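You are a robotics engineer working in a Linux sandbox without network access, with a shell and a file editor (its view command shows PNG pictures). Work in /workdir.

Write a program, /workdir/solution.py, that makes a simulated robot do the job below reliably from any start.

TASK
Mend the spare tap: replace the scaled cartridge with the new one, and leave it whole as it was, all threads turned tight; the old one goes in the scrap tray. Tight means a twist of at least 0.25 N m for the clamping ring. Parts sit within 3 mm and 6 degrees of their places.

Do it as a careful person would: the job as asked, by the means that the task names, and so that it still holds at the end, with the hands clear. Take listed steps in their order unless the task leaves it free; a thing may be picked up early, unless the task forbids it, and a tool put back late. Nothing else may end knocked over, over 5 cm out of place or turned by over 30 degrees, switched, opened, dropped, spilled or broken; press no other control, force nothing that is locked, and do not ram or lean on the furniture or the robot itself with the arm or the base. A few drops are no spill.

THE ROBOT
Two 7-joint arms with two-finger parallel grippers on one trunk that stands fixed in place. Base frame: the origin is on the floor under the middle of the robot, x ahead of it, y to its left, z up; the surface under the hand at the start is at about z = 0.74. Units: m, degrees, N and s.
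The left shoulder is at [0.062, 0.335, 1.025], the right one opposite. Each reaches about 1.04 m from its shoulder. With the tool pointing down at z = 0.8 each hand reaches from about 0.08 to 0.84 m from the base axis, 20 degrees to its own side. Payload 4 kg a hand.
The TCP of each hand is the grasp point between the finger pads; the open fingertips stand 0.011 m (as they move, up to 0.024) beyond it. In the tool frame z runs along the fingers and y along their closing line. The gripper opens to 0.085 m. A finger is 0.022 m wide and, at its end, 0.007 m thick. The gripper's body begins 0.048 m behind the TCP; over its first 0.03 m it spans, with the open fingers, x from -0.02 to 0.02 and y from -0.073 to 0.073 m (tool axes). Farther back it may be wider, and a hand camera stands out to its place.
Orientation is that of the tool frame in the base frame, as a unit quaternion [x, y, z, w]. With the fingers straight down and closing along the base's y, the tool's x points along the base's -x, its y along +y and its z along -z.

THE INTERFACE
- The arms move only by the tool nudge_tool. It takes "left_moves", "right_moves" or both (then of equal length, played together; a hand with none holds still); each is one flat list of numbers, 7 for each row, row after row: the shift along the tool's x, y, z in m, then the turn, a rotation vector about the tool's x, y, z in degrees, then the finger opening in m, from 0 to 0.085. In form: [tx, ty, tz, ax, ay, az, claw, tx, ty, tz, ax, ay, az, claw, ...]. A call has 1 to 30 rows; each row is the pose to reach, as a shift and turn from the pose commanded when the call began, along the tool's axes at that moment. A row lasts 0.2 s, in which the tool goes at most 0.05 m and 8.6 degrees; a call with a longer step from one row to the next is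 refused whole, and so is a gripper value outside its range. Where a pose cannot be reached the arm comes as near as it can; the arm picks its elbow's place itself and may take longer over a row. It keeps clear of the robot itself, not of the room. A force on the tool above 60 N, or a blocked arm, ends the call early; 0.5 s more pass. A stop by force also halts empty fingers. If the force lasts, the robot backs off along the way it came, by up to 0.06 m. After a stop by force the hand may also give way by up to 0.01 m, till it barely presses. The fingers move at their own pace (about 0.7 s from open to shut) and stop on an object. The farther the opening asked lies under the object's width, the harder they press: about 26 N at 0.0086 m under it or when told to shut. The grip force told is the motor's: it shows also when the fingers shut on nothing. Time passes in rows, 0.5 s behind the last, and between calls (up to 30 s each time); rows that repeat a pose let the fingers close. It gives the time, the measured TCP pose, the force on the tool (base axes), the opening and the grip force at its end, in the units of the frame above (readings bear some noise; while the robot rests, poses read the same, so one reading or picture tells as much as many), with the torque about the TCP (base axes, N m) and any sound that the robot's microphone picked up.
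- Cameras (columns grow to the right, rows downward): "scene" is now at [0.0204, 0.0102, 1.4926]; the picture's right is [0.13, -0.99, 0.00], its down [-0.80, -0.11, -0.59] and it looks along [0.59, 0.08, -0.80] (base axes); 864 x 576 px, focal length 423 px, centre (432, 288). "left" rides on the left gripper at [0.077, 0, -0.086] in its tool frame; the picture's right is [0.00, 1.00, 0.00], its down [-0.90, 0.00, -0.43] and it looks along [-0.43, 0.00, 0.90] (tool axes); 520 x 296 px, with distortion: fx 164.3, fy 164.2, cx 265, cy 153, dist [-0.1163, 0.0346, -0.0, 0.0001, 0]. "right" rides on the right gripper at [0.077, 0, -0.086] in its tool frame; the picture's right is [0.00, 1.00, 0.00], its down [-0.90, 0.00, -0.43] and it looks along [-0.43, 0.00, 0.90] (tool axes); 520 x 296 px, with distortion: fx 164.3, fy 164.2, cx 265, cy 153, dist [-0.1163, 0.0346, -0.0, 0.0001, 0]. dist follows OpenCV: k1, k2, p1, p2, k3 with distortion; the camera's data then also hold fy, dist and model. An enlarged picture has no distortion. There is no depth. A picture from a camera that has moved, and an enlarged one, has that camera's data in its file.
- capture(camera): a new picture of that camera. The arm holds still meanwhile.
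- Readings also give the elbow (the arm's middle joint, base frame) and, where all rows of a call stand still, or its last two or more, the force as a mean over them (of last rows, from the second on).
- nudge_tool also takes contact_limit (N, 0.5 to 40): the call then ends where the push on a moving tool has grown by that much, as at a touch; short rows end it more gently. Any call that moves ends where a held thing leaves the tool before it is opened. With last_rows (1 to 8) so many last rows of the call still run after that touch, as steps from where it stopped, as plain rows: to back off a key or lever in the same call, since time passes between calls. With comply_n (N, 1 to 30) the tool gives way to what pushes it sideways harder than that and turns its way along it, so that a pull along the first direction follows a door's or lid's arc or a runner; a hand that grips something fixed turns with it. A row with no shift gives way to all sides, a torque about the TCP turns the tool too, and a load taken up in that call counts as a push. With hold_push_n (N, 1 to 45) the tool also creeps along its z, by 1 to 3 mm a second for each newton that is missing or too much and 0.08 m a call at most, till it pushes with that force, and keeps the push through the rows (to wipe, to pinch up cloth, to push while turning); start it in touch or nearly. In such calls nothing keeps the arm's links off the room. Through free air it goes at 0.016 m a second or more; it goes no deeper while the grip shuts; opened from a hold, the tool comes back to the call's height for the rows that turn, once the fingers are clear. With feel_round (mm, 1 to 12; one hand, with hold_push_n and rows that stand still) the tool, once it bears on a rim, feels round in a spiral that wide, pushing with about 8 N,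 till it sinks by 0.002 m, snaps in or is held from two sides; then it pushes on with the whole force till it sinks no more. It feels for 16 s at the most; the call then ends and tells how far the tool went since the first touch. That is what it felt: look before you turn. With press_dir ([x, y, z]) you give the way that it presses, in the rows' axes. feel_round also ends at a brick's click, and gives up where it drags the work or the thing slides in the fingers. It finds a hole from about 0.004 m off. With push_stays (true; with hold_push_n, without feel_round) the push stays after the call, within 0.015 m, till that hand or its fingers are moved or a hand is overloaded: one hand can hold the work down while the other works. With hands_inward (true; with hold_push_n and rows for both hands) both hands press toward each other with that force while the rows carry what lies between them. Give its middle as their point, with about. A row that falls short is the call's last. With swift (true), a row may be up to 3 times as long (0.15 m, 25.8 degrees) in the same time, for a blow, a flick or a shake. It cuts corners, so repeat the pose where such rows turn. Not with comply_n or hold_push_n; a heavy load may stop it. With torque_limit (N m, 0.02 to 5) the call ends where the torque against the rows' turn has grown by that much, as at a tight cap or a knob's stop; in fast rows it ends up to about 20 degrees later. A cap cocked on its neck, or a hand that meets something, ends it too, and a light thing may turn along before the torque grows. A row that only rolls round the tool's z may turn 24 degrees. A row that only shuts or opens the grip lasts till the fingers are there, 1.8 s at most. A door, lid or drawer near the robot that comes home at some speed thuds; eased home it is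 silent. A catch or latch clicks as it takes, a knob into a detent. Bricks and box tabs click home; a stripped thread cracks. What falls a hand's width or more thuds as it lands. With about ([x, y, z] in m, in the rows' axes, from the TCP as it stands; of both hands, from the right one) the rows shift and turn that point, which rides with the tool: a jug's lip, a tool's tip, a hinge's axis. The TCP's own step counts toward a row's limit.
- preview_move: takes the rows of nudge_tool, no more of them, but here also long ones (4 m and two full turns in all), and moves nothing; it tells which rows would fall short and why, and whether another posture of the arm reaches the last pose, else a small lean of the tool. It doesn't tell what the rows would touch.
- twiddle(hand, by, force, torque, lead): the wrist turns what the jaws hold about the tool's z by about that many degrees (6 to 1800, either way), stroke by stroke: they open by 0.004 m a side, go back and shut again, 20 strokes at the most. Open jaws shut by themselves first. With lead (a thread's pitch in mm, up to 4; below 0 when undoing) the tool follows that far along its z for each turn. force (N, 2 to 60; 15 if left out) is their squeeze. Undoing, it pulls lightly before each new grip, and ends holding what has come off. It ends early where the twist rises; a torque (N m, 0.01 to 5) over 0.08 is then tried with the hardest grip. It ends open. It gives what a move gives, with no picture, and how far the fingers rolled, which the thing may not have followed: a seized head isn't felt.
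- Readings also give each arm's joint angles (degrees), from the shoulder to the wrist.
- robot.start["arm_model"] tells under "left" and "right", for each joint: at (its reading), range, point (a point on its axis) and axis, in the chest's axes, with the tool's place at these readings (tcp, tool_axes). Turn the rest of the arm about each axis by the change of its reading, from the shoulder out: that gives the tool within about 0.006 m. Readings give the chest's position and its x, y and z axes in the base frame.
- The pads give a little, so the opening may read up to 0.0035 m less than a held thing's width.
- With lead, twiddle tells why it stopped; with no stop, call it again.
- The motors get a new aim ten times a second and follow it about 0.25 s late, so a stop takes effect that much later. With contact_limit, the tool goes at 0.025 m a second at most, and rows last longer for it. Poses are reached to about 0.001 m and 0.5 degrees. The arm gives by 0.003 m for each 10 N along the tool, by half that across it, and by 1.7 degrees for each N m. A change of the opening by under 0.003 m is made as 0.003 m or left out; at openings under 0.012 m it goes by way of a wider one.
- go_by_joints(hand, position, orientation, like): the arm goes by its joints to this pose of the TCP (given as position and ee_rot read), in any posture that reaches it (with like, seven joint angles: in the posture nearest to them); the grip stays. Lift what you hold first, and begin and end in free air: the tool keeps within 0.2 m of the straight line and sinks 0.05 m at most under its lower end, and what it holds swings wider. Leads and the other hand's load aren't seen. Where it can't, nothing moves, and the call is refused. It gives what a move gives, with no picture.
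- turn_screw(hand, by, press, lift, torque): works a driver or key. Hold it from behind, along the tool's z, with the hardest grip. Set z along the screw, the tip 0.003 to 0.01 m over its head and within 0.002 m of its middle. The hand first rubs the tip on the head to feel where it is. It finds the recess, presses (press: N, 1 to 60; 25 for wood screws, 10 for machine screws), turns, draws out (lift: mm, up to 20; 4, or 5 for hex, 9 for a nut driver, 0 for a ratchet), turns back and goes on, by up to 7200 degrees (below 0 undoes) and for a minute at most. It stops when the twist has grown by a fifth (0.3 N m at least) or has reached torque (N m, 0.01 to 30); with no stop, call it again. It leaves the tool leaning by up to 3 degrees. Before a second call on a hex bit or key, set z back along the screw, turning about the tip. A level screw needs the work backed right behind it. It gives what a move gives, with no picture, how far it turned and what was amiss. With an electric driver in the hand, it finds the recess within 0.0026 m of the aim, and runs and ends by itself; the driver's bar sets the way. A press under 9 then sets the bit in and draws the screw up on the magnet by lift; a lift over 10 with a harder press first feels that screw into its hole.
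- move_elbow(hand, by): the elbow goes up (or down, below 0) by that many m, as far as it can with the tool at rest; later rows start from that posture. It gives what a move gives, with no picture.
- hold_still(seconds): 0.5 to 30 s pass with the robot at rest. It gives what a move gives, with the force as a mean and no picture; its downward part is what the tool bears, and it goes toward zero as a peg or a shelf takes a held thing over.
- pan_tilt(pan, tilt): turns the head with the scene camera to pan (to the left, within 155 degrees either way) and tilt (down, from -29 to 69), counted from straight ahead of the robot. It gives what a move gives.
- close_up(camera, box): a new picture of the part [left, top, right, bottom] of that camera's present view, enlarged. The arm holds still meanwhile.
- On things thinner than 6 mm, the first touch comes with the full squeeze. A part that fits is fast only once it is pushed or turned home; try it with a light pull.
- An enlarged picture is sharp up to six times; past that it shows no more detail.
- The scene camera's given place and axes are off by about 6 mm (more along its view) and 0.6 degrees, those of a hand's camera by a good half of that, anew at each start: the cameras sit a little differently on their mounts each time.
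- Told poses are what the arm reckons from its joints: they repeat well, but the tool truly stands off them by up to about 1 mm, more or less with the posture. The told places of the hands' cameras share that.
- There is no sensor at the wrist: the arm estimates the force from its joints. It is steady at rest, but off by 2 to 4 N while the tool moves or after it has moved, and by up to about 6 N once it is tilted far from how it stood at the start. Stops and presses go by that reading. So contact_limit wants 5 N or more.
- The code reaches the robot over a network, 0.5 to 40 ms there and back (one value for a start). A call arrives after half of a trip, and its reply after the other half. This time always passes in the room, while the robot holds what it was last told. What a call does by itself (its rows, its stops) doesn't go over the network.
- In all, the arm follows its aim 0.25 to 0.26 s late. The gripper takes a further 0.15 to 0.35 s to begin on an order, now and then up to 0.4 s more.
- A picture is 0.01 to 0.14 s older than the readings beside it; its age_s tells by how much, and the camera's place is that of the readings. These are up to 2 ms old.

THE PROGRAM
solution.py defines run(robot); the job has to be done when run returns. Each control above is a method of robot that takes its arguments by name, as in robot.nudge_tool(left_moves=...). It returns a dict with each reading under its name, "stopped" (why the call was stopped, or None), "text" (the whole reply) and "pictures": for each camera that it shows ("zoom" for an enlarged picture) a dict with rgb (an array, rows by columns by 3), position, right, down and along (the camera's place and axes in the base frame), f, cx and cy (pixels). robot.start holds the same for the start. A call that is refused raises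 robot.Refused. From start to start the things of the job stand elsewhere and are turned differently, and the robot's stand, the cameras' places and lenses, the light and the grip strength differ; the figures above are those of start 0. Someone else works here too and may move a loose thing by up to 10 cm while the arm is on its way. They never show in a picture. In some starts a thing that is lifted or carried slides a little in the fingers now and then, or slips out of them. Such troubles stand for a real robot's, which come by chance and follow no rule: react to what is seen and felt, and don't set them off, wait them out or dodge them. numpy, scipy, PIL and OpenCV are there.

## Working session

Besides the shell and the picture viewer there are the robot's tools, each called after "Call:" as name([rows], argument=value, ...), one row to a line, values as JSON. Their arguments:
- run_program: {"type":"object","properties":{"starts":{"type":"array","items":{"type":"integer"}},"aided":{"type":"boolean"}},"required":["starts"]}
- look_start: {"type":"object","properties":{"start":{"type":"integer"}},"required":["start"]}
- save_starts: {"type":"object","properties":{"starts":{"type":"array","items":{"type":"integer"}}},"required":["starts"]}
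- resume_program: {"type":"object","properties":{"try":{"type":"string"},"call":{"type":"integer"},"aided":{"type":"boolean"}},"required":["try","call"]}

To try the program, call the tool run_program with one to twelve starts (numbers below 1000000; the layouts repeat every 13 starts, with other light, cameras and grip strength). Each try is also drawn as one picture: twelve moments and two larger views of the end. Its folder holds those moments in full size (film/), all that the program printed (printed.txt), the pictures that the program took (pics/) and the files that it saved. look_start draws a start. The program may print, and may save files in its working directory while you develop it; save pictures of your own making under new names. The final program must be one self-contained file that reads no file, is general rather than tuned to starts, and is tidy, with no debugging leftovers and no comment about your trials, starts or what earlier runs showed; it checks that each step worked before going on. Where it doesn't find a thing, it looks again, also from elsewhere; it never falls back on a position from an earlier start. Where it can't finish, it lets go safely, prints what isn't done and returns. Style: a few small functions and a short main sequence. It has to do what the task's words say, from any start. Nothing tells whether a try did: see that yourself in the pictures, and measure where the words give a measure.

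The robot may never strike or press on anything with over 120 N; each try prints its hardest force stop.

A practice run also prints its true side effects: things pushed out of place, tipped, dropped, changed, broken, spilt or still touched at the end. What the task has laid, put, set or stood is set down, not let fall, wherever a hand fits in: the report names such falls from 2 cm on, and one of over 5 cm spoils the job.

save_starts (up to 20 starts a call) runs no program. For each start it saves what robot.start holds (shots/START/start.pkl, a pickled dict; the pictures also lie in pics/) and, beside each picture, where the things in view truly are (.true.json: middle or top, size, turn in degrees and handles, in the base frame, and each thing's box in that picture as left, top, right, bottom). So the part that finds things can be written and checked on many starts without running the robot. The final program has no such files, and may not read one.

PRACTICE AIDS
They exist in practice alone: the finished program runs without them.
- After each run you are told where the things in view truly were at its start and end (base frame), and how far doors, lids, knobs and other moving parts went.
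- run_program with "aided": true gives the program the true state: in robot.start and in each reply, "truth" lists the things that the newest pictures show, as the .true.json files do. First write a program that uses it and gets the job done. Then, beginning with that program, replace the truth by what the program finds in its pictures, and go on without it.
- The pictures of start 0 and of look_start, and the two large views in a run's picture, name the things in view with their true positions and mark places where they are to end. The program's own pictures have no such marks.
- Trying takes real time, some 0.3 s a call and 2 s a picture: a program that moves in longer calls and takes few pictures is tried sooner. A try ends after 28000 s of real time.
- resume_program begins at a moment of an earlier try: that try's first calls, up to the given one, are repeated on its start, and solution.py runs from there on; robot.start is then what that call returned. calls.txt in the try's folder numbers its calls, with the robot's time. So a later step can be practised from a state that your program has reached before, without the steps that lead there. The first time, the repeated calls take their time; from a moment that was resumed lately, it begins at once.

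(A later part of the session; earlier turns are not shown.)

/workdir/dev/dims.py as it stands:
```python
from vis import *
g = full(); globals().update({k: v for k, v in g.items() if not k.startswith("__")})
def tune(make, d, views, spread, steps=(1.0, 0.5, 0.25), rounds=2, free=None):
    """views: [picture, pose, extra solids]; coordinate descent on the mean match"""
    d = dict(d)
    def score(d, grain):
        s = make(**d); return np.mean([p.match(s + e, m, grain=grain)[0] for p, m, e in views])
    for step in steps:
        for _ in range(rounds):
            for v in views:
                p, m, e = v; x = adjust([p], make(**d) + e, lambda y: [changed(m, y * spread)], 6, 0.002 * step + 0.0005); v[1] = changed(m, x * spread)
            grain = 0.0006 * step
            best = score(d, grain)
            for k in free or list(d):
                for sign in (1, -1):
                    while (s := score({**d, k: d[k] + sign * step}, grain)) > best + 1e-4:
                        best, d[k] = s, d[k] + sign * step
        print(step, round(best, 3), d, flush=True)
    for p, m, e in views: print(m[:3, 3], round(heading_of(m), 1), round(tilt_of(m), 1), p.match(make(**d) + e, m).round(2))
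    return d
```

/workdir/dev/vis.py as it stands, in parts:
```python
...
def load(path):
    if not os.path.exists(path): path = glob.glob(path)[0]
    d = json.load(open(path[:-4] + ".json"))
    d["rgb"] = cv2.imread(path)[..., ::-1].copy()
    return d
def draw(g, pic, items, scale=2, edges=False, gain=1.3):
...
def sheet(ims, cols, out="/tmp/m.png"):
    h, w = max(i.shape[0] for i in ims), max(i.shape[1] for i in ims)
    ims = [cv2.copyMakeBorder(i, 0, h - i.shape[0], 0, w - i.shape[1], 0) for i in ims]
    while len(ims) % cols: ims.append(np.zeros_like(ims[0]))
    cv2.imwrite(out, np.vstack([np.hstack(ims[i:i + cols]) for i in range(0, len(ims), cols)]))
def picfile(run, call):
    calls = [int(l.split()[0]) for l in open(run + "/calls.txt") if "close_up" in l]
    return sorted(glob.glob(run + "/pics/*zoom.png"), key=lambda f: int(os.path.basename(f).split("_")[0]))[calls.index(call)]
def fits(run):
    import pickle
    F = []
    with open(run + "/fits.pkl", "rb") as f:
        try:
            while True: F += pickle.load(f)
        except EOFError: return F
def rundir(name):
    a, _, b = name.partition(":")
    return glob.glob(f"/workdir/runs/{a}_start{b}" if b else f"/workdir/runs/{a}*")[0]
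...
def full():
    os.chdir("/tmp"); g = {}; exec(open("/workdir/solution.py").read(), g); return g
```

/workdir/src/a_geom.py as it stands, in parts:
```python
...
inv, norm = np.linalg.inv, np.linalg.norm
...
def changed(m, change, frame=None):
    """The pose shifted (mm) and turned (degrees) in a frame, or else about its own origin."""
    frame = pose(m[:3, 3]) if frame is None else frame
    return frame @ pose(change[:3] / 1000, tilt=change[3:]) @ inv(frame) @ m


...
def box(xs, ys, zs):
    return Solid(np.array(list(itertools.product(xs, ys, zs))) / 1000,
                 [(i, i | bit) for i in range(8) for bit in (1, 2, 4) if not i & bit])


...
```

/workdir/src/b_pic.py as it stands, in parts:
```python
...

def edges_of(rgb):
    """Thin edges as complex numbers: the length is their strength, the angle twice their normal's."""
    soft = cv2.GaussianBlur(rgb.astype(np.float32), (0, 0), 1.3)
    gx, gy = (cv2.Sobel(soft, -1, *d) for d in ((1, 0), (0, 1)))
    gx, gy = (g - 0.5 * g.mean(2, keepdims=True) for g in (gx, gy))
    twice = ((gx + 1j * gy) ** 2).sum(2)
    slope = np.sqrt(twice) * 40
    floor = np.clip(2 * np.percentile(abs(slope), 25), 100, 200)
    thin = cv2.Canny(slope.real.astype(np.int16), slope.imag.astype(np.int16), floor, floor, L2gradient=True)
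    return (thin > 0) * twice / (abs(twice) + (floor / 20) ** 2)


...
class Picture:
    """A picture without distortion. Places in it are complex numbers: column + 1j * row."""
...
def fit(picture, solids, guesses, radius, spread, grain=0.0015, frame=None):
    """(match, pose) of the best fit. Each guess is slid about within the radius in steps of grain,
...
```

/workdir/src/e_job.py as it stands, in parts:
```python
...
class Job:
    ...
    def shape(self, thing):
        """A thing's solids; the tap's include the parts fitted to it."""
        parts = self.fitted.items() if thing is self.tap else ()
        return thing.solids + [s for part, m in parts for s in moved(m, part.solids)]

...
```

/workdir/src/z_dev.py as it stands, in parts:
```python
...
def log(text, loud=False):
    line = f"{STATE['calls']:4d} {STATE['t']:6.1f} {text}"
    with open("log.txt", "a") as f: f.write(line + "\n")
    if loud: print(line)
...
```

Call:
run_program(starts=[13,14,15,16,17,18,19,20,21,22,23,24], aided=true)

```text
start 13: the program ran to its end; ended at 141 s after 99 calls; force stops 0; side effects: none; picture: runs/019_start13/film.png
truly, at the start (base frame, m): new cartridge middle [0.471, -0.117, 0.757], turned 95.0 degrees; domed shroud middle [0.643, 0.06, 0.878], turned 0.0 degrees; mixer lever middle [0.643, 0.027, 0.905], turned 0.0 degrees; tap scrap top [0.608, 0.23, 0.752], turned -90.0 degrees
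truly, at the end (base frame, m): new cartridge middle [0.471, -0.117, 0.757], turned 95.0 degrees; domed shroud middle [0.643, 0.06, 0.878], turned 0.0 degrees; mixer lever middle [0.643, 0.027, 0.905], turned 0.0 degrees; tap scrap top [0.608, 0.23, 0.752], turned -90.0 degrees; scrap tray middle [0.608, 0.23, 0.76], turned -90.0 degrees
Trying again: the tap was not seen well.
  20   36.9 MISHAP the tap was not seen well
Trying again: the tap was not seen well.
  36   57.3 MISHAP the tap was not seen well
Trying again: the tap was not seen well.
  52   78.2 MISHAP the tap was not seen well
Trying again: the tap was not seen well.
  67   96.7 MISHAP the tap was not seen well
Trying again: the tap was not seen well.
  82  115.5 MISHAP the tap was not seen well
Trying again: the tap was not seen well.
  98  135.8 MISHAP the tap was not seen well
Stopped: it went wrong too often. Not done: measure the tap; stand the new cartridge ready; pull off the lever; pull off the shroud; undo the clamping ring; lay the ring aside; put the scaled cartridge in the tray; put in the new cartridge; screw the ring tight; press on the shroud; press on the lever; check the tap.
  99  141.0 END real 185

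start 14: the program ran to its end; ended at 150 s after 101 calls; force stops 0; side effects: none; picture: runs/019_start14/film.png
truly, at the start (base frame, m): new cartridge middle [0.416, 0.019, 0.756], turned -92.0 degrees; domed shroud middle [0.593, 0.06, 0.878], turned 0.0 degrees; mixer lever middle [0.593, 0.027, 0.905], turned 0.0 degrees; tap scrap top [0.558, 0.23, 0.752], turned -90.0 degrees; scrap tray middle [0.558, 0.23, 0.76], turned -90.0 degrees
truly, at the end (base frame, m): new cartridge middle [0.416, 0.019, 0.756], turned -92.0 degrees; domed shroud middle [0.593, 0.06, 0.878], turned 0.0 degrees; mixer lever middle [0.593, 0.027, 0.905], turned 0.0 degrees; tap scrap top [0.558, 0.23, 0.752], turned -90.0 degrees; scrap tray middle [0.558, 0.23, 0.76], turned -90.0 degrees
Trying again: the tap was not seen well.
  20   37.2 MISHAP the tap was not seen well
Trying again: the tap was not seen well.
  36   58.4 MISHAP the tap was not seen well
Trying again: the tap was not seen well.
  52   80.4 MISHAP the tap was not seen well
Trying again: the tap was not seen well.
  68  102.0 MISHAP the tap was not seen well
Trying again: the tap was not seen well.
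  84  123.1 MISHAP the tap was not seen well
Trying again: the tap was not seen well.
 100  144.9 MISHAP the tap was not seen well
Stopped: it went wrong too often. Not done: measure the tap; stand the new cartridge ready; pull off the lever; pull off the shroud; undo the clamping ring; lay the ring aside; put the scaled cartridge in the tray; put in the new cartridge; screw the ring tight; press on the shroud; press on the lever; check the tap.
 101  149.9 END real 194

start 15: the program ran to its end; ended at 355 s after 199 calls; force stops 0; side effects: none; picture: runs/019_start15/film.png
truly, at the start (base frame, m): new cartridge middle [0.562, -0.29, 0.783], turned 83.0 degrees; domed shroud middle [0.643, -0.04, 0.878], turned 0.0 degrees; mixer lever middle [0.643, -0.073, 0.905], turned 0.0 degrees; tap scrap top [0.608, 0.13, 0.752], turned -90.0 degrees
truly, at the end (base frame, m): new cartridge middle [0.643, -0.041, 0.875], turned -1.0 degrees; domed shroud middle [0.643, -0.04, 0.878], turned 0.0 degrees; mixer lever middle [0.645, -0.073, 0.905], turned 2.0 degrees; scaled cartridge middle [0.605, 0.129, 0.787], turned 0.0 degrees; tap scrap top [0.608, 0.13, 0.752], turned -90.0 degrees
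The tap is mended.
 199  355.1 END real 487

start 16: the program ran to its end; ended at 122 s after 89 calls; force stops 0; side effects: none; picture: runs/019_start16/film.png
truly, at the start (base frame, m): new cartridge middle [0.542, -0.283, 0.783], turned 144.0 degrees; domed shroud middle [0.643, -0.04, 0.878], turned 0.0 degrees; mixer lever middle [0.643, -0.073, 0.905], turned 0.0 degrees; tap scrap top [0.608, 0.13, 0.752], turned -90.0 degrees; spare tap middle [0.643, -0.073, 0.812], turned 0.0 degrees
truly, at the end (base frame, m): new cartridge middle [0.542, -0.283, 0.783], turned 144.0 degrees; domed shroud middle [0.643, -0.04, 0.878], turned 0.0 degrees; mixer lever middle [0.643, -0.073, 0.905], turned 0.0 degrees; tap scrap top [0.608, 0.13, 0.752], turned -90.0 degrees
Trying again: the tap was not seen well.
  18   32.8 MISHAP the tap was not seen well
Trying again: the tap was not seen well.
  32   49.2 MISHAP the tap was not seen well
Trying again: the tap was not seen well.
  46   66.2 MISHAP the tap was not seen well
Trying again: the tap was not seen well.
  60   83.0 MISHAP the tap was not seen well
Trying again: the tap was not seen well.
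  74   99.6 MISHAP the tap was not seen well
Trying again: the tap was not seen well.
  88  116.5 MISHAP the tap was not seen well
Stopped: it went wrong too often. Not done: measure the tap; stand the new cartridge ready; pull off the lever; pull off the shroud; undo the clamping ring; lay the ring aside; put the scaled cartridge in the tray; put in the new cartridge; screw the ring tight; press on the shroud; press on the lever; check the tap.
  89  121.9 END real 158

start 17: the program ran to its end; ended at 308 s after 78 calls; force stops 0; side effects: none; picture: runs/019_start17/film.png
truly, at the start (base frame, m): new cartridge middle [0.402, -0.011, 0.759], turned 101.0 degrees; domed shroud middle [0.593, 0.06, 0.878], turned 0.0 degrees; mixer lever middle [0.593, 0.027, 0.905], turned 0.0 degrees; tap scrap top [0.558, 0.23, 0.752], turned -90.0 degrees; spare tap middle [0.593, 0.026, 0.812], turned 0.0 degrees; scrap tray middle [0.558, 0.23, 0.76], turned -90.0 degrees; red work board middle [0.613, 0.035, 0.744], turned -90.0 degrees
truly, at the end (base frame, m): new cartridge middle [0.402, -0.011, 0.759], turned 101.0 degrees; domed shroud middle [0.593, 0.06, 0.878], turned 0.0 degrees; mixer lever middle [0.593, 0.027, 0.905], turned 0.0 degrees; tap scrap top [0.558, 0.23, 0.752], turned -90.0 degrees; scrap tray middle [0.558, 0.23, 0.76], turned -90.0 degrees
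Trying again: the tap is not where it was.
   7   20.0 MISHAP the tap is not where it was
Trying again: the tap is not where it was.
  26  118.5 MISHAP the tap is not where it was
Trying again: the tap is not where it was.
  38  164.9 MISHAP the tap is not where it was
Trying again: the tap is not where it was.
  50  209.8 MISHAP the tap is not where it was
Trying again: the tap is not where it was.
  62  253.6 MISHAP the tap is not where it was
Trying again: the tap is not where it was.
  74  299.3 MISHAP the tap is not where it was
Stopped: it went wrong too often. Not done: measure the tap; stand the new cartridge ready; pull off the lever; pull off the shroud; undo the clamping ring; lay the ring aside; put the scaled cartridge in the tray; put in the new cartridge; screw the ring tight; press on the shroud; press on the lever; check the tap.
  78  307.5 END real 450

start 18: the program ran to its end; ended at 384 s after 222 calls; force stops 0; side effects: none; picture: runs/019_start18/film.png
truly, at the start (base frame, m): new cartridge middle [0.556, -0.203, 0.783], turned -40.0 degrees; domed shroud middle [0.643, 0.06, 0.878], turned 0.0 degrees; mixer lever middle [0.643, 0.027, 0.905], turned 0.0 degrees; tap scrap top [0.608, 0.23, 0.752], turned -90.0 degrees; scrap tray middle [0.608, 0.23, 0.76], turned -90.0 degrees; spare tap middle [0.643, 0.026, 0.812], turned 0.0 degrees
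truly, at the end (base frame, m): new cartridge middle [0.644, 0.059, 0.875], turned -1.0 degrees; domed shroud middle [0.643, 0.06, 0.878], turned 31.0 degrees; mixer lever middle [0.644, 0.027, 0.905], turned 1.0 degrees; scaled cartridge middle [0.61, 0.228, 0.787], turned 0.0 degrees; tap scrap top [0.608, 0.23, 0.752], turned -90.0 degrees; scrap tray middle [0.608, 0.23, 0.76], turned -90.0 degrees
The tap is mended.
 222  384.1 END real 535

start 19: the program ran to its end; ended at 378 s after 225 calls; force stops 0; side effects: none; picture: runs/019_start19/film.png
truly, at the start (base frame, m): new cartridge middle [0.503, -0.302, 0.783], turned -9.0 degrees; domed shroud middle [0.593, -0.09, 0.878], turned 0.0 degrees; mixer lever middle [0.593, -0.123, 0.905], turned 0.0 degrees; tap scrap top [0.558, 0.08, 0.752], turned -90.0 degrees; scrap tray middle [0.558, 0.08, 0.76], turned -90.0 degrees; spare tap middle [0.593, -0.124, 0.812], turned 0.0 degrees
truly, at the end (base frame, m): new cartridge middle [0.593, -0.091, 0.875], turned -1.0 degrees; domed shroud middle [0.593, -0.09, 0.878], turned -1.0 degrees; mixer lever middle [0.594, -0.123, 0.905], turned 1.0 degrees; scaled cartridge middle [0.56, 0.078, 0.787], turned 0.0 degrees; tap scrap top [0.558, 0.08, 0.752], turned -90.0 degrees; spare tap middle [0.593, -0.124, 0.812], turned 0.0 degrees
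The tap is mended.
 225  377.8 END real 572

start 20: the program ran to its end; ended at 256 s after 49 calls; force stops 0; side effects: none; picture: runs/019_start20/film.png
truly, at the start (base frame, m): new cartridge middle [0.543, -0.159, 0.783], turned 144.0 degrees; domed shroud middle [0.643, 0.01, 0.878], turned 0.0 degrees; mixer lever middle [0.643, -0.023, 0.905], turned 0.0 degrees; tap scrap top [0.608, 0.18, 0.752], turned -90.0 degrees
truly, at the end (base frame, m): new cartridge middle [0.543, -0.159, 0.783], turned 144.0 degrees; domed shroud middle [0.643, 0.01, 0.878], turned 0.0 degrees; mixer lever middle [0.643, -0.023, 0.905], turned 0.0 degrees; tap scrap top [0.608, 0.18, 0.752], turned -90.0 degrees; scrap tray middle [0.608, 0.18, 0.76], turned -90.0 degrees
Trying again: the tap is not where it was.
   6   18.6 MISHAP the tap is not where it was
Stopped: the tap was not found. Not done: measure the tap; stand the new cartridge ready; pull off the lever; pull off the shroud; undo the clamping ring; lay the ring aside; put the scaled cartridge in the tray; put in the new cartridge; screw the ring tight; press on the shroud; press on the lever; check the tap.
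  49  256.3 END real 371

start 21: the program ran to its end; ended at 393 s after 222 calls; force stops 0; side effects: none; picture: runs/019_start21/film.png
truly, at the start (base frame, m): new cartridge middle [0.611, -0.227, 0.783], turned -87.0 degrees; domed shroud middle [0.643, 0.01, 0.878], turned 0.0 degrees; mixer lever middle [0.643, -0.023, 0.905], turned 0.0 degrees; tap scrap top [0.608, 0.18, 0.752], turned -90.0 degrees; scrap tray middle [0.608, 0.18, 0.76], turned -90.0 degrees; spare tap middle [0.643, -0.023, 0.812], turned 0.0 degrees; red work board middle [0.663, -0.015, 0.744], turned -90.0 degrees
truly, at the end (base frame, m): new cartridge middle [0.643, 0.008, 0.875], turned 0.0 degrees; domed shroud middle [0.643, 0.01, 0.878], turned 0.0 degrees; mixer lever middle [0.644, -0.023, 0.905], turned 1.0 degrees; scaled cartridge middle [0.609, 0.18, 0.787], turned 0.0 degrees; tap scrap top [0.608, 0.18, 0.752], turned -90.0 degrees; scrap tray middle [0.608, 0.18, 0.76], turned -90.0 degrees
The tap is mended.
 222  393.2 END real 548

start 22: the program ran to its end; ended at 360 s after 207 calls; force stops 0; side effects: none; picture: runs/019_start22/film.png
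truly, at the start (base frame, m): new cartridge middle [0.541, -0.154, 0.783], turned -12.0 degrees; domed shroud middle [0.643, 0.06, 0.878], turned 0.0 degrees; mixer lever middle [0.643, 0.027, 0.905], turned 0.0 degrees; tap scrap top [0.608, 0.23, 0.752], turned -90.0 degrees
truly, at the end (base frame, m): new cartridge middle [0.643, 0.059, 0.875], turned 0.0 degrees; domed shroud middle [0.643, 0.061, 0.878], turned 0.0 degrees; mixer lever middle [0.644, 0.028, 0.905], turned 1.0 degrees; scaled cartridge middle [0.607, 0.232, 0.787], turned 0.0 degrees; tap scrap top [0.608, 0.231, 0.752], turned -90.0 degrees; scrap tray middle [0.608, 0.231, 0.76], turned -90.0 degrees
The tap is mended.
 207  359.9 END real 544

start 23: the program ran to its end; ended at 357 s after 214 calls; force stops 0; side effects: none; picture: runs/019_start23/film.png
truly, at the start (base frame, m): new cartridge middle [0.491, 0.001, 0.783], turned -35.0 degrees; domed shroud middle [0.593, 0.11, 0.878], turned 0.0 degrees; mixer lever middle [0.593, 0.077, 0.905], turned 0.0 degrees; tap scrap top [0.558, 0.28, 0.752], turned -90.0 degrees; spare tap middle [0.593, 0.076, 0.812], turned 0.0 degrees; red work board middle [0.613, 0.085, 0.744], turned -90.0 degrees
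truly, at the end (base frame, m): new cartridge middle [0.593, 0.108, 0.875], turned 0.0 degrees; domed shroud middle [0.593, 0.11, 0.878], turned -31.0 degrees; mixer lever middle [0.594, 0.077, 0.905], turned 1.0 degrees; scaled cartridge middle [0.557, 0.281, 0.787], turned 0.0 degrees; tap scrap top [0.558, 0.28, 0.752], turned -90.0 degrees; scrap tray middle [0.558, 0.28, 0.76], turned -90.0 degrees
The tap is mended.
 214  357.3 END real 504

start 24: the program ran to its end; ended at 416 s after 248 calls; force stops 0; side effects: none; picture: runs/019_start24/film.png
truly, at the start (base frame, m): new cartridge middle [0.537, 0.003, 0.783], turned 162.0 degrees; domed shroud middle [0.643, 0.01, 0.878], turned 0.0 degrees; mixer lever middle [0.643, -0.023, 0.905], turned 0.0 degrees; tap scrap top [0.608, 0.18, 0.752], turned -90.0 degrees
truly, at the end (base frame, m): new cartridge middle [0.643, 0.008, 0.875], turned 1.0 degrees; domed shroud middle [0.643, 0.01, 0.878], turned -30.0 degrees; mixer lever middle [0.643, -0.023, 0.905], turned 0.0 degrees; scaled cartridge middle [0.61, 0.18, 0.787], turned 0.0 degrees; tap scrap top [0.608, 0.18, 0.752], turned -90.0 degrees; scrap tray middle [0.608, 0.18, 0.76], turned -90.0 degrees
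Trying again: the clamping ring slipped out of the hand.
 121  226.2 MISHAP the clamping ring slipped out of the hand
Trying again: the clamping ring slipped out of the hand.
 134  245.7 MISHAP the clamping ring slipped out of the hand
The tap is mended.
 248  415.6 END real 595
```

```bash
cd /workdir; for s in 13 14 16 17 20; do echo == $s; grep -E "FIT|calibration|rise" runs/019_start$s/log.txt | cut -c1-170 | sed 's/TRUE.*tilt 0//' | head -8; done; for s in 15 18 19 21 22 23 24; do grep -E "calibration|rise" runs/019_start$s/log.txt | tr '\n' ' '; echo; done
```

```text
== 13
   4    8.5 FIT 0 tap match=0.48 col=1.00 p=[0.6407 0.0602 0.748 ] h=-90.1 tilt=0.0 
   4    8.5 FIT 1 scrap tray match=0.54 col=0.97 p=[0.608  0.2304 0.748 ] h=-90.3 tilt=0.0  err=[-0.   0.4  0. ]
   6   18.3 FIT 2 tap match=0.34 col=0.68 p=[0.6389 0.0587 0.748 ] h=-89.5 tilt=0.0  err=[-3.8 -1.3  0. ]
   8   21.4 rise -0.0000 tcp z 0.9418
  20   36.9 calibration [-0.6956  0.4266  5.3661  0.2335  0.0003  0.0195] [0.0775 0.5963 0.6378]
  20   36.9 FIT 3 tap match=0.08 col=1.00 p=[0.6406 0.0605 0.753 ] h=-89.4 tilt=0.2  err=[-2.   0.7  5.1]
  20   36.9 FIT 4 tap match=0.60 col=1.00 p=[0.6392 0.0575 0.753 ] h=-89.4 tilt=0.2  err=[-3.4 -2.7  4.8]
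  20   36.9 FIT 5 tap match=0.64 col=1.00 p=[0.6392 0.0574 0.753 ] h=-89.4 tilt=0.2  err=[-3.4 -2.9  4.8]
== 14
   4    8.6 FIT 0 tap match=0.48 col=1.00 p=[0.6016 0.0668 0.748 ] h=-90.9 tilt=0.0 
   4    8.6 FIT 1 scrap tray match=0.57 col=1.00 p=[0.5699 0.2373 0.748 ] h=-90.7 tilt=0.0  err=[11.9  7.3  0. ]
   6   18.0 FIT 2 tap match=0.47 col=0.66 p=[0.5884 0.0573 0.748 ] h=-90.5 tilt=0.0  err=[-4.9 -1.7  0. ]
   8   21.3 rise -0.0006 tcp z 0.9412
  20   37.2 calibration [ 1.2548  0.7295 -2.8884  0.0367 -0.1942 -0.1478] [0.0171 0.6113 0.6282]
  20   37.2 FIT 3 tap match=0.02 col=1.00 p=[0.588  0.0565 0.7445] h=-90.4 tilt=0.2  err=[-5.5 -2.5 -3.5]
  20   37.2 FIT 4 tap match=0.61 col=1.00 p=[0.5881 0.0581 0.7445] h=-90.4 tilt=0.2  err=[-4.8 -1.  -3.5]
  20   37.2 FIT 5 tap match=0.63 col=1.00 p=[0.5882 0.058  0.7445] h=-90.4 tilt=0.2  err=[-4.7 -1.  -3.5]
== 16
   4    8.7 FIT 0 tap match=0.60 col=1.00 p=[ 0.6483 -0.0392  0.748 ] h=-90.2 tilt=0.0 
   4    8.7 FIT 1 scrap tray match=0.65 col=0.98 p=[0.6125 0.1322 0.748 ] h=-90.1 tilt=0.0 
   6   18.6 FIT 2 tap match=0.60 col=0.92 p=[ 0.6456 -0.0362  0.748 ] h=-89.9 tilt=0.0  err=[2.7 3.8 0. ]
   8   21.5 rise -0.0007 tcp z 0.9411
  18   32.8 calibration [-0.0921 -0.6703  0.5143 -0.2895 -0.1878 -0.104 ] [0.0885 0.6235 0.692 ]
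  18   32.8 FIT 3 tap match=0.09 col=1.00 p=[ 0.6435 -0.0378  0.7477] h=-90.1 tilt=0.4  err=[ 0.7  2.5 -0.2]
  18   32.8 FIT 4 tap match=0.62 col=1.00 p=[ 0.6459 -0.0355  0.7477] h=-90.1 tilt=0.4  err=[ 2.6  4.2 -0.5]
  18   32.8 FIT 5 tap match=0.69 col=1.00 p=[ 0.6457 -0.0357  0.7477] h=-90.1 tilt=0.4  err=[ 2.4  4.  -0.5]
== 17
   4    8.5 FIT 0 tap match=0.53 col=1.00 p=[0.5858 0.068  0.748 ] h=-89.6 tilt=0.0 
   4    8.5 FIT 1 scrap tray match=0.57 col=0.98 p=[0.5478 0.238  0.748 ] h=-89.7 tilt=0.0  err=[-10.2   8.    0. ]
   7   20.0 FIT 2 tap match=0.30 col=0.68 p=[0.5948 0.0651 0.748 ] h=-89.2 tilt=0.0  err=[2.3 6.1 0. ]
  11   24.4 FIT 3 tap match=0.27 col=0.99 p=[0.5936 0.0612 0.748 ] h=-85.9 tilt=0.0  err=[2.9 2.3 0. ]
  13   37.5 FIT 4 tap match=0.28 col=0.99 p=[0.5974 0.0606 0.748 ] h=-85.3 tilt=0.0  err=[7.1 1.7 0. ]
  15   50.7 FIT 5 tap match=0.25 col=0.99 p=[0.5926 0.061  0.748 ] h=-94.8 tilt=0.0  err=[-3.1  2.1  0. ]
  17   65.0 FIT 6 tap match=0.13 col=0.39 p=[ 0.5431 -0.072   0.748 ] h=88.3 tilt=0.0  err=[-48.9 -65.    0. ]
  19   78.8 FIT 7 tap match=0.23 col=0.68 p=[0.5474 0.241  0.748 ] h=-0.6 tilt=0.0  err=[-12.6 214.6   0. ]
== 20
   4    8.5 FIT 0 tap match=0.55 col=1.00 p=[ 0.642  -0.0028  0.748 ] h=-90.0 tilt=0.0 
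   4    8.5 FIT 1 scrap tray match=0.61 col=1.00 p=[0.6084 0.1675 0.748 ] h=-90.3 tilt=0.0  err=[  0.4 -12.5   0. ]
   6   18.6 FIT 2 tap match=0.32 col=0.86 p=[0.6429 0.0105 0.748 ] h=-89.9 tilt=0.0  err=[-0.1  0.5  0. ]
  11   24.7 FIT 3 tap match=0.32 col=1.00 p=[0.6406 0.0151 0.748 ] h=-86.1 tilt=0.0  err=[-0.2  5.2  0. ]
  13   36.9 FIT 4 tap match=0.23 col=0.78 p=[0.6449 0.0134 0.748 ] h=94.3 tilt=0.0  err=[-0.6 69.3  0. ]
  15   49.4 FIT 5 tap match=0.24 col=0.97 p=[0.6376 0.0184 0.748 ] h=-85.0 tilt=0.0  err=[-2.5  8.5  0. ]
  17   62.0 FIT 6 tap match=0.12 col=0.03 p=[ 0.5914 -0.209   0.748 ] h=94.0 tilt=0.0  err=[ -53.9 -153.1    0. ]
  19   76.8 FIT 7 tap match=0.20 col=0.67 p=[0.5953 0.171  0.752 ] h=0.4 tilt=0.0  err=[-14.7 194.2   4. ]
   8   22.8 rise -0.0001 tcp z 0.9417   18   34.1 calibration [ 0.7835  1.5483 -3.4888  0.1062 -0.0697 -0.0334] [0.598  0.6293 0.6959] 
   8   21.3 rise -0.0003 tcp z 0.9415   19   33.8 calibration [ 0.0073  1.1007  3.7118 -0.0943  0.0897  0.0337] [0.4921 0.5643 0.6407] 
   9   22.9 rise -0.0004 tcp z 0.9414   21   38.4 calibration [ 0.7404  0.5434  2.2733 -0.0935  0.1077  0.0161] [0.4873 0.6633 0.6838] 
   8   21.7 rise 0.0001 tcp z 0.9419   18   32.9 calibration [-0.4141  1.808   3.0667  0.4301  0.137   0.0948] [0.6019 0.5976 0.5969] 
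   8   21.4 rise -0.0009 tcp z 0.9409   20   36.9 calibration [-0.2391  0.42    4.2634  0.176  -0.4986 -0.2085] [0.405  0.613  0.6385] 
   9   22.4 rise -0.0000 tcp z 0.9418   21   37.9 calibration [ 0.259  -0.2278 -3.2229  0.3916  0.1909  0.0948] [0.5081 0.5927 0.6152] 
   8   22.2 rise 0.0003 tcp z 0.9421   18   34.3 calibration [-0.6358  0.1075  1.2144 -0.1757 -0.2568 -0.127 ] [0.4879 0.464  0.479 ] 
```

```bash
cd /workdir/dev && cat > multi.py <<'E'
"""multi.py run:start:fit[b|e] ... : overlays of logged fits from several runs (b bare, e edges)"""
from vis import *
ims = []; g = None
for a in sys.argv[1:]:
    r, s, k = a.split(":"); run = rundir(f"{r}:{s}"); mode = k[-1]; f = fits(run)[int(k.rstrip("be"))]
    im = cv2.imread(picfile(run, f["call"] - 1))
    z = 520 / im.shape[1] if im.shape[1] / im.shape[0] > 520 / 360 else 360 / im.shape[0]
    z *= float(os.environ.get("Z", 1))
    raw = im; im = cv2.resize(im, None, fx=z, fy=z, interpolation=cv2.INTER_CUBIC)
    if mode == "e":
        g = g or full(); e = cv2.resize(np.abs(g["edges_of"](raw[..., ::-1])).astype(np.float32), im.shape[1::-1], interpolation=cv2.INTER_NEAREST)[..., None]
        im = (im * (1 - e) + np.array([255, 0, 255]) * e).astype(np.uint8)
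    for p in [] if mode in "be" else (f["px"] + 0.5 + 0.5j) * z - 0.5 - 0.5j:
        cv2.circle(im, (int(p.real * 16), int(p.imag * 16)), 10, (0, 255, 0), -1, cv2.LINE_AA, 4)
    cv2.putText(im, f"{a} {f['name']} {f['match']:.2f}", (4, 16), 0, 0.5, (0, 255, 255), 1, cv2.LINE_AA)
    ims.append(im)
sheet(ims, int(os.environ.get("C", 2 if len(ims) <= 4 else 3)))
E
python3 multi.py 019:13:3 019:13:4 019:13:5 019:16:3 019:16:4 019:16:5 019:17:2 019:17:2e 019:20:2
```

```text
(no output)
```

View /tmp/m.png

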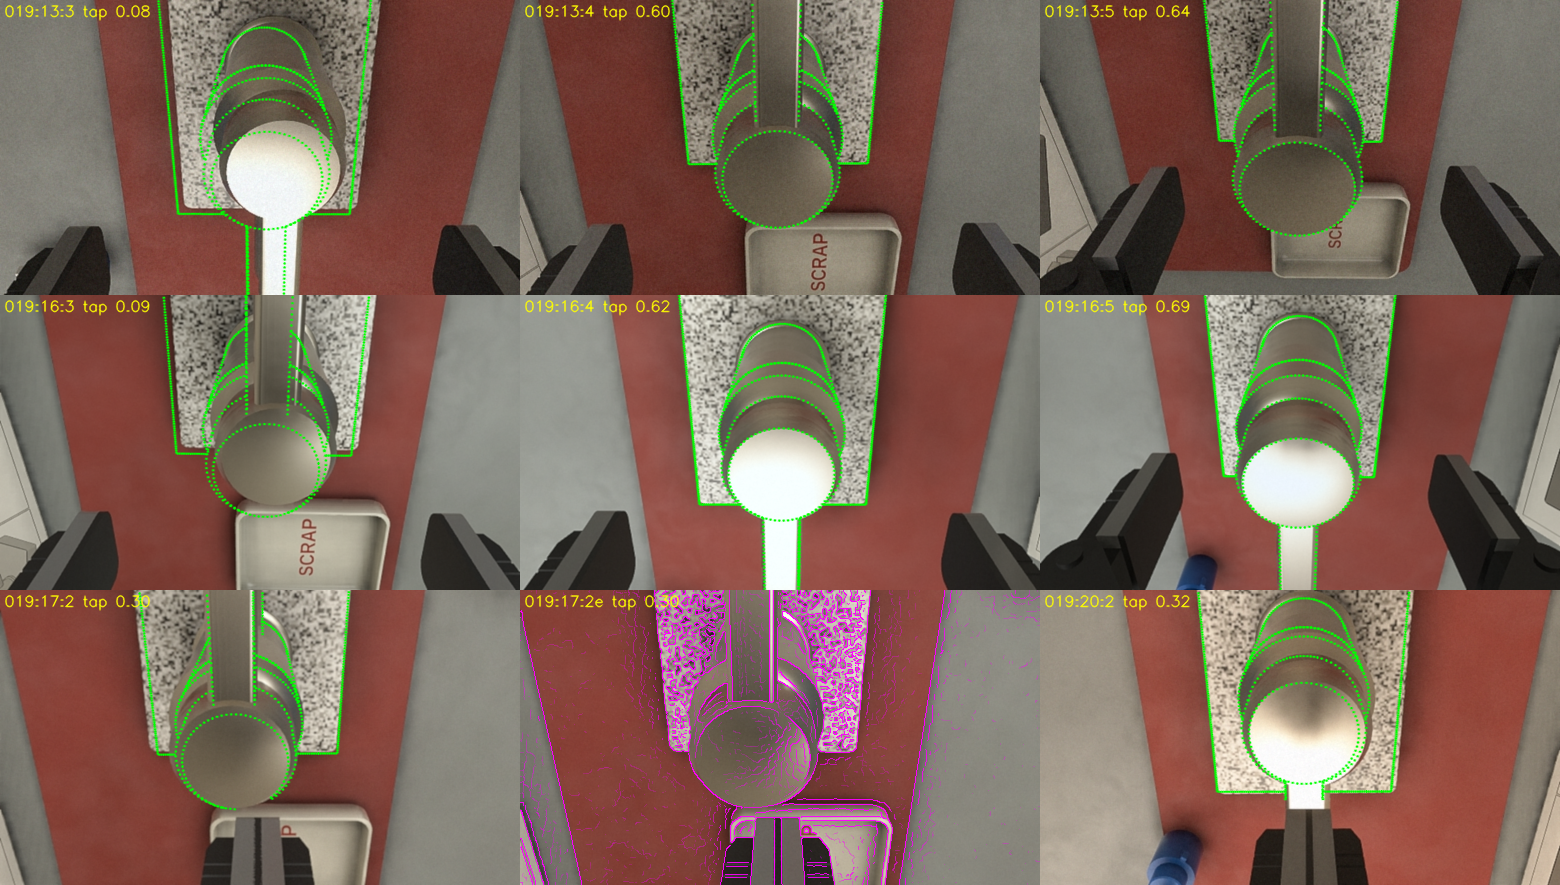

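```bash
cd /workdir/dev && cat > t11.py <<'E'
from dims import *
views = []
for s in (15, 18, 19, 21, 22, 23, 24):
    run = rundir(f"019:{s}"); F = fits(run); f = F[5]
    cal = [l for l in open(run + "/log.txt") if "calibration" in l][0]
    x = np.array(cal.split("[")[1].split("]")[0].split(), float)
    p = Picture(load(picfile(run, f["call"] - 1))); p.camera = f["camera"] @ changed(np.eye(4), x)
    hand, w, _ = min(f["hands"], key=lambda h: norm(h[0][:3, 3] - p.camera[:3, 3]))
    views.append([p, hand, []]); print(s, w, x)
def pads(inner=42.5, thick=7, near=11, far=11, tip=11, length=36, taper=0):
    return [box((-far, near), (side * inner, side * (inner + thick)), (tip - length, tip)) for side in (-1, 1)]
if __name__ == "__main__":
    ims = [draw(g, p, [(pads(), m)], 3, gain=2)[400:] for p, m, _ in views[:3]]
    sheet(ims, 1)
E
OMP_NUM_THREADS=1 python3 t11.py
```

```text
15 0.0846 [ 0.7835  1.5483 -3.4888  0.1062 -0.0697 -0.0334]
18 0.0848 [ 0.0073  1.1007  3.7118 -0.0943  0.0897  0.0337]
19 0.0847 [ 0.7404  0.5434  2.2733 -0.0935  0.1077  0.0161]
21 0.0852 [-0.4141  1.808   3.0667  0.4301  0.137   0.0948]
22 0.0848 [-0.2391  0.42    4.2634  0.176  -0.4986 -0.2085]
23 0.0848 [ 0.259  -0.2278 -3.2229  0.3916  0.1909  0.0948]
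24 0.0851 [-0.6358  0.1075  1.2144 -0.1757 -0.2568 -0.127 ]
```

View /tmp/m.png

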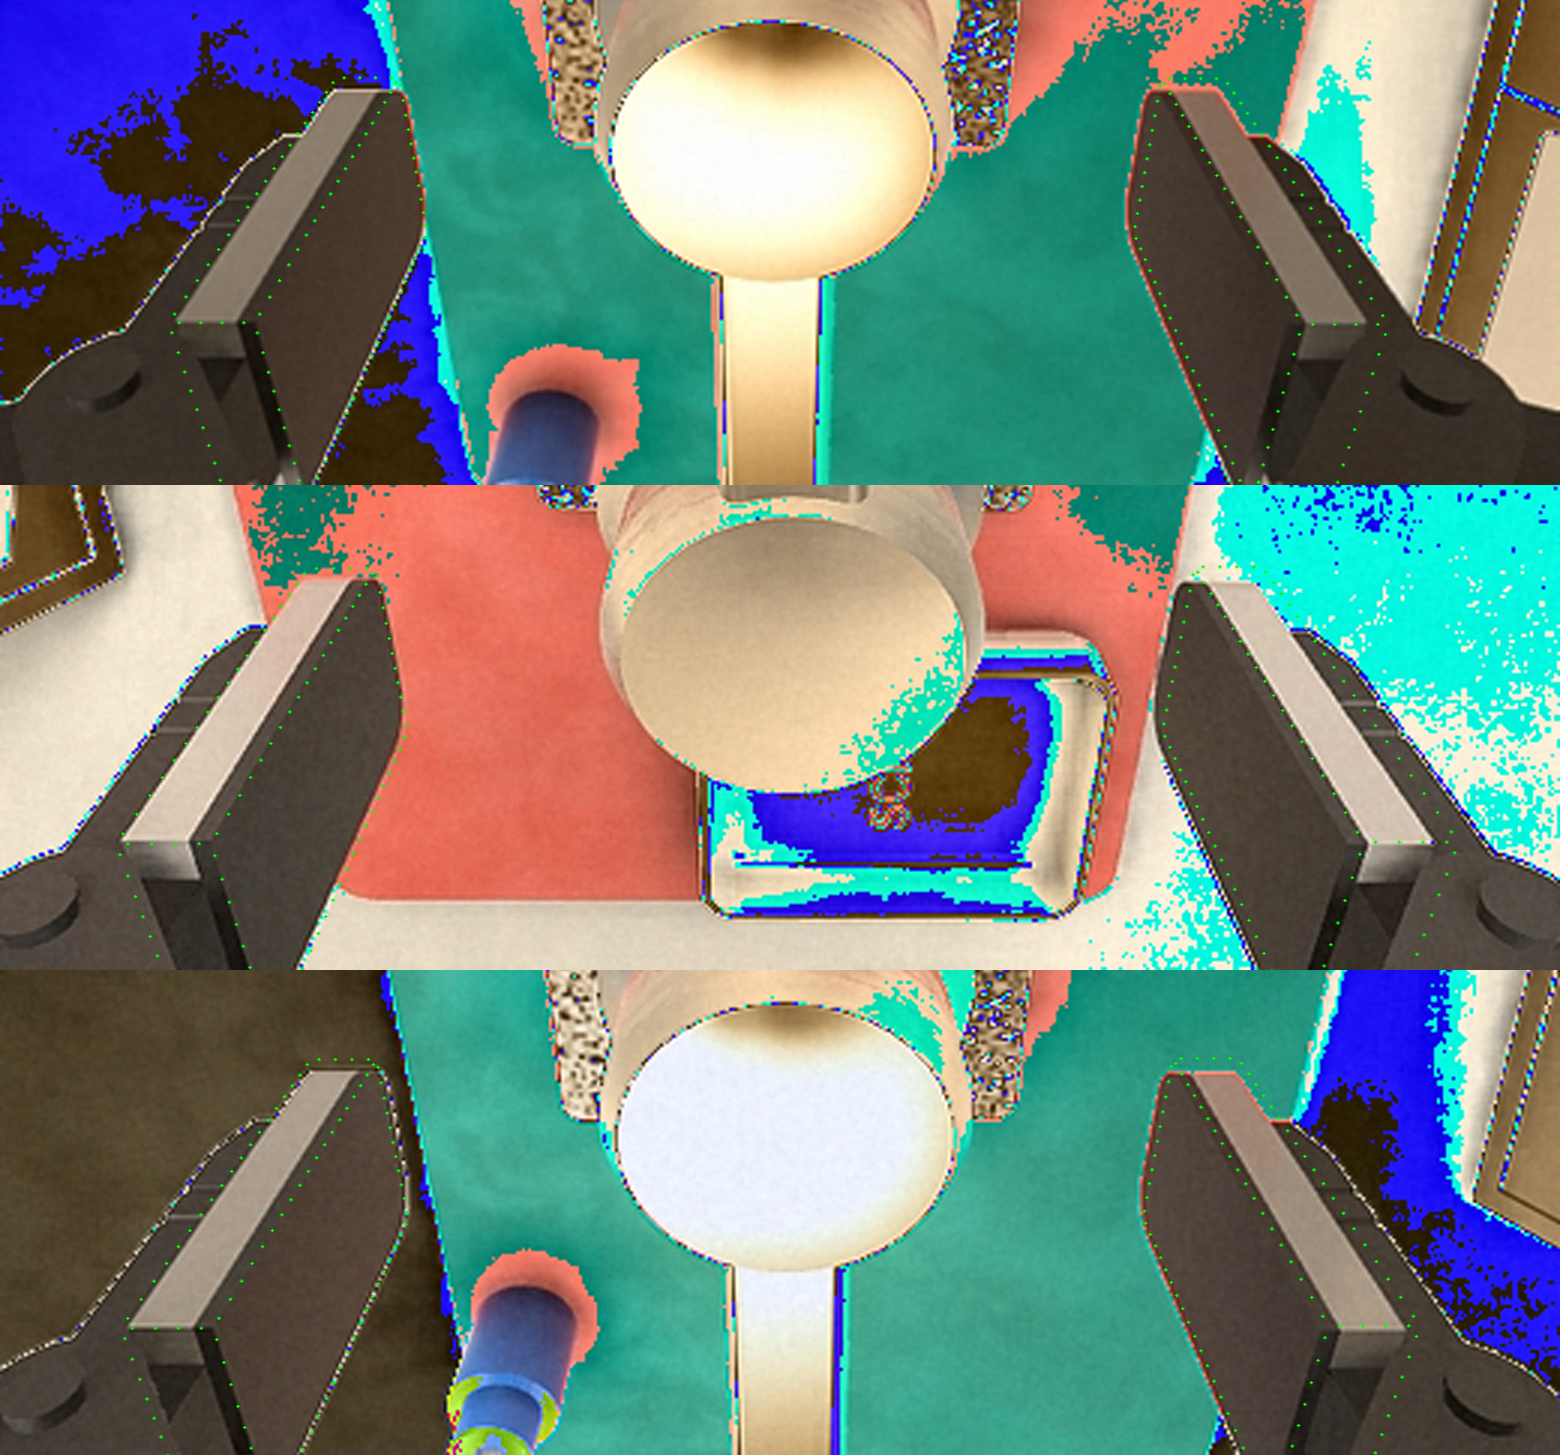

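```bash
cd /workdir/dev && cat > t12.py <<'E'
from t11 import *
def pads(inner=42.5, mid=44, outer=49.5, half=11, tip=10, heel=-26, rtip=10, rheel=-26, rhalf=11):
    return [box((-w, w), (side * a, side * b), z) for side in (-1, 1) for w, a, b, z in ((half, mid, outer, (heel, tip)), (rhalf, inner, mid, (rheel, rtip)))]
d = dict(inner=42.5, mid=44, outer=49.5, half=11, tip=10, heel=-26, rtip=10, rheel=-26, rhalf=11)
orig = [v[1].copy() for v in views]
d = tune(pads, d, views, np.zeros(6), steps=(1, 0.5), rounds=1)
d = tune(pads, d, views, np.array([2, 2, 2, .1, .1, .1]), steps=(0.5, 0.25), rounds=1)
for v, o in zip(views, orig): print((inv(o) @ v[1])[:3, 3] * 1000)
ims = [draw(g, p, [(pads(**d), m)], 3, gain=1.5)[400:] for p, m, _ in views[3:6]]
sheet(ims, 1)
E
OMP_NUM_THREADS=1 python3 t12.py | tail -32
```

```text
15 0.0846 [ 0.7835  1.5483 -3.4888  0.1062 -0.0697 -0.0334]
18 0.0848 [ 0.0073  1.1007  3.7118 -0.0943  0.0897  0.0337]
19 0.0847 [ 0.7404  0.5434  2.2733 -0.0935  0.1077  0.0161]
21 0.0852 [-0.4141  1.808   3.0667  0.4301  0.137   0.0948]
22 0.0848 [-0.2391  0.42    4.2634  0.176  -0.4986 -0.2085]
23 0.0848 [ 0.259  -0.2278 -3.2229  0.3916  0.1909  0.0948]
24 0.0851 [-0.6358  0.1075  1.2144 -0.1757 -0.2568 -0.127 ]
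1 0.551 {'inner': 42.5, 'mid': 43, 'outer': 48.5, 'half': 12, 'tip': 7, 'heel': -26, 'rtip': 12, 'rheel': -25, 'rhalf': 12}Traceback (most recent call last):
  File "/workdir/dev/t12.py", line 6, in <module>
    d = tune(pads, d, views, np.zeros(6), steps=(1, 0.5), rounds=1)
  File "/workdir/dev/dims.py", line 16, in tune
    while (s := score({**d, k: d[k] + sign * step}, grain)) > best + 1e-4:
                ~~~~~^^^^^^^^^^^^^^^^^^^^^^^^^^^^^^^^^^^^^
  File "/workdir/dev/dims.py", line 7, in score
    s = make(**d); return np.mean([p.match(s + e, m, grain=grain)[0] for p, m, e in views])
  File "/workdir/dev/t12.py", line 3, in pads
    return [box((-w, w), (side * a, side * b), z) for side in (-1, 1) for w, a, b, z in ((half, mid, outer, (heel, tip)), (rhalf, inner, mid, (rheel, rtip)))]
            ~~~^^^^^^^^^^^^^^^^^^^^^^^^^^^^^^^^^^
  File "<string>", line 103, in box
  File "<string>", line 89, in __init__
  File "scipy/spatial/_qhull.pyx", line 2492, in scipy.spatial._qhull.ConvexHull.__init__
  File "scipy/spatial/_qhull.pyx", line 356, in scipy.spatial._qhull._Qhull.__init__
scipy.spatial._qhull.QhullError: QH6154 Qhull precision error: Initial simplex is flat (facet 1 is coplanar with the interior point)

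While executing:  | qhull i Qt
Options selected for Qhull 2020.2.r 2020/08/31:
  run-id 1358313723  incidence  Qtriangulate  _pre-merge  _zero-centrum
  _max-width 0.037  Error-roundoff 6e-17  _one-merge 4.2e-16
  _near-inside 2.1e-15  Visible-distance 1.2e-16  U-max-coplanar 1.2e-16
  Width-outside 2.4e-16  _wide-facet 7.2e-16  _maxoutside 4.8e-16

precision problems (corrected unless 'Q0' or an error)
      2 degenerate hyperplanes recomputed with gaussian elimination
      2 nearly singular or axis-parallel hyperplanes
      2 zero divisors during back substitute
      3 zero divisors during gaussian elimination

The input to qhull appears to be less than 3 dimensional, or a
computation has overflowed.

Qhull could not construct a clearly convex simplex from points:
- p2(v4): -0.012 -0.043 -0.025
- p1(v3): -0.012 -0.043 0.012
- p4(v2): 0.012 -0.043 -0.025
- p0(v1): -0.012 -0.043 -0.025

The center point is coplanar with a facet, or a vertex is coplanar
with a neighboring facet.  The maximum round off error for
computing distances is 6e-17.  The center point, facets and distances
to the center point are as follows:

center point   -0.006   -0.043 -0.01575

facet p1 p4 p0 distance=    0
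facet p2 p4 p0 distance=    0
facet p2 p1 p0 distance= -0.006
facet p2 p1 p4 distance=    0

These points either have a maximum or minimum x-coordinate, or
they maximize the determinant for k coordinates.  Trial points
are first selected from points that maximize a coordinate.

The min and max coordinates for each dimension are:
  0:    -0.012     0.012  difference= 0.024
  1:    -0.043  -2.225e-308  difference= 0.043
  2:    -0.025     0.012  difference= 0.037

If the input should be full dimensional, you have several options that
may determine an initial simplex:
  - use 'QJ'  to joggle the input and make it full dimensional
  - use 'QbB' to scale the points to the unit cube
  - use 'QR0' to randomly rotate the input for different maximum points
  - use 'Qs'  to search all points for the initial simplex
  - use 'En'  to specify a maximum roundoff error less than 6e-17.
  - trace execution with 'T3' to see the determinant for each point.

If the input is lower dimensional:
  - use 'QJ' to joggle the input and make it full dimensional
  - use 'Qbk:0Bk:0' to delete coordinate k from the input.  You should
    pick the coordinate with the least range.  The hull will have the
    correct topology.
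  - determine the flat containing the points, rotate the points
    into a coordinate plane, and delete the other coordinates.
  - add one or more points to make the input full dimensional.
```

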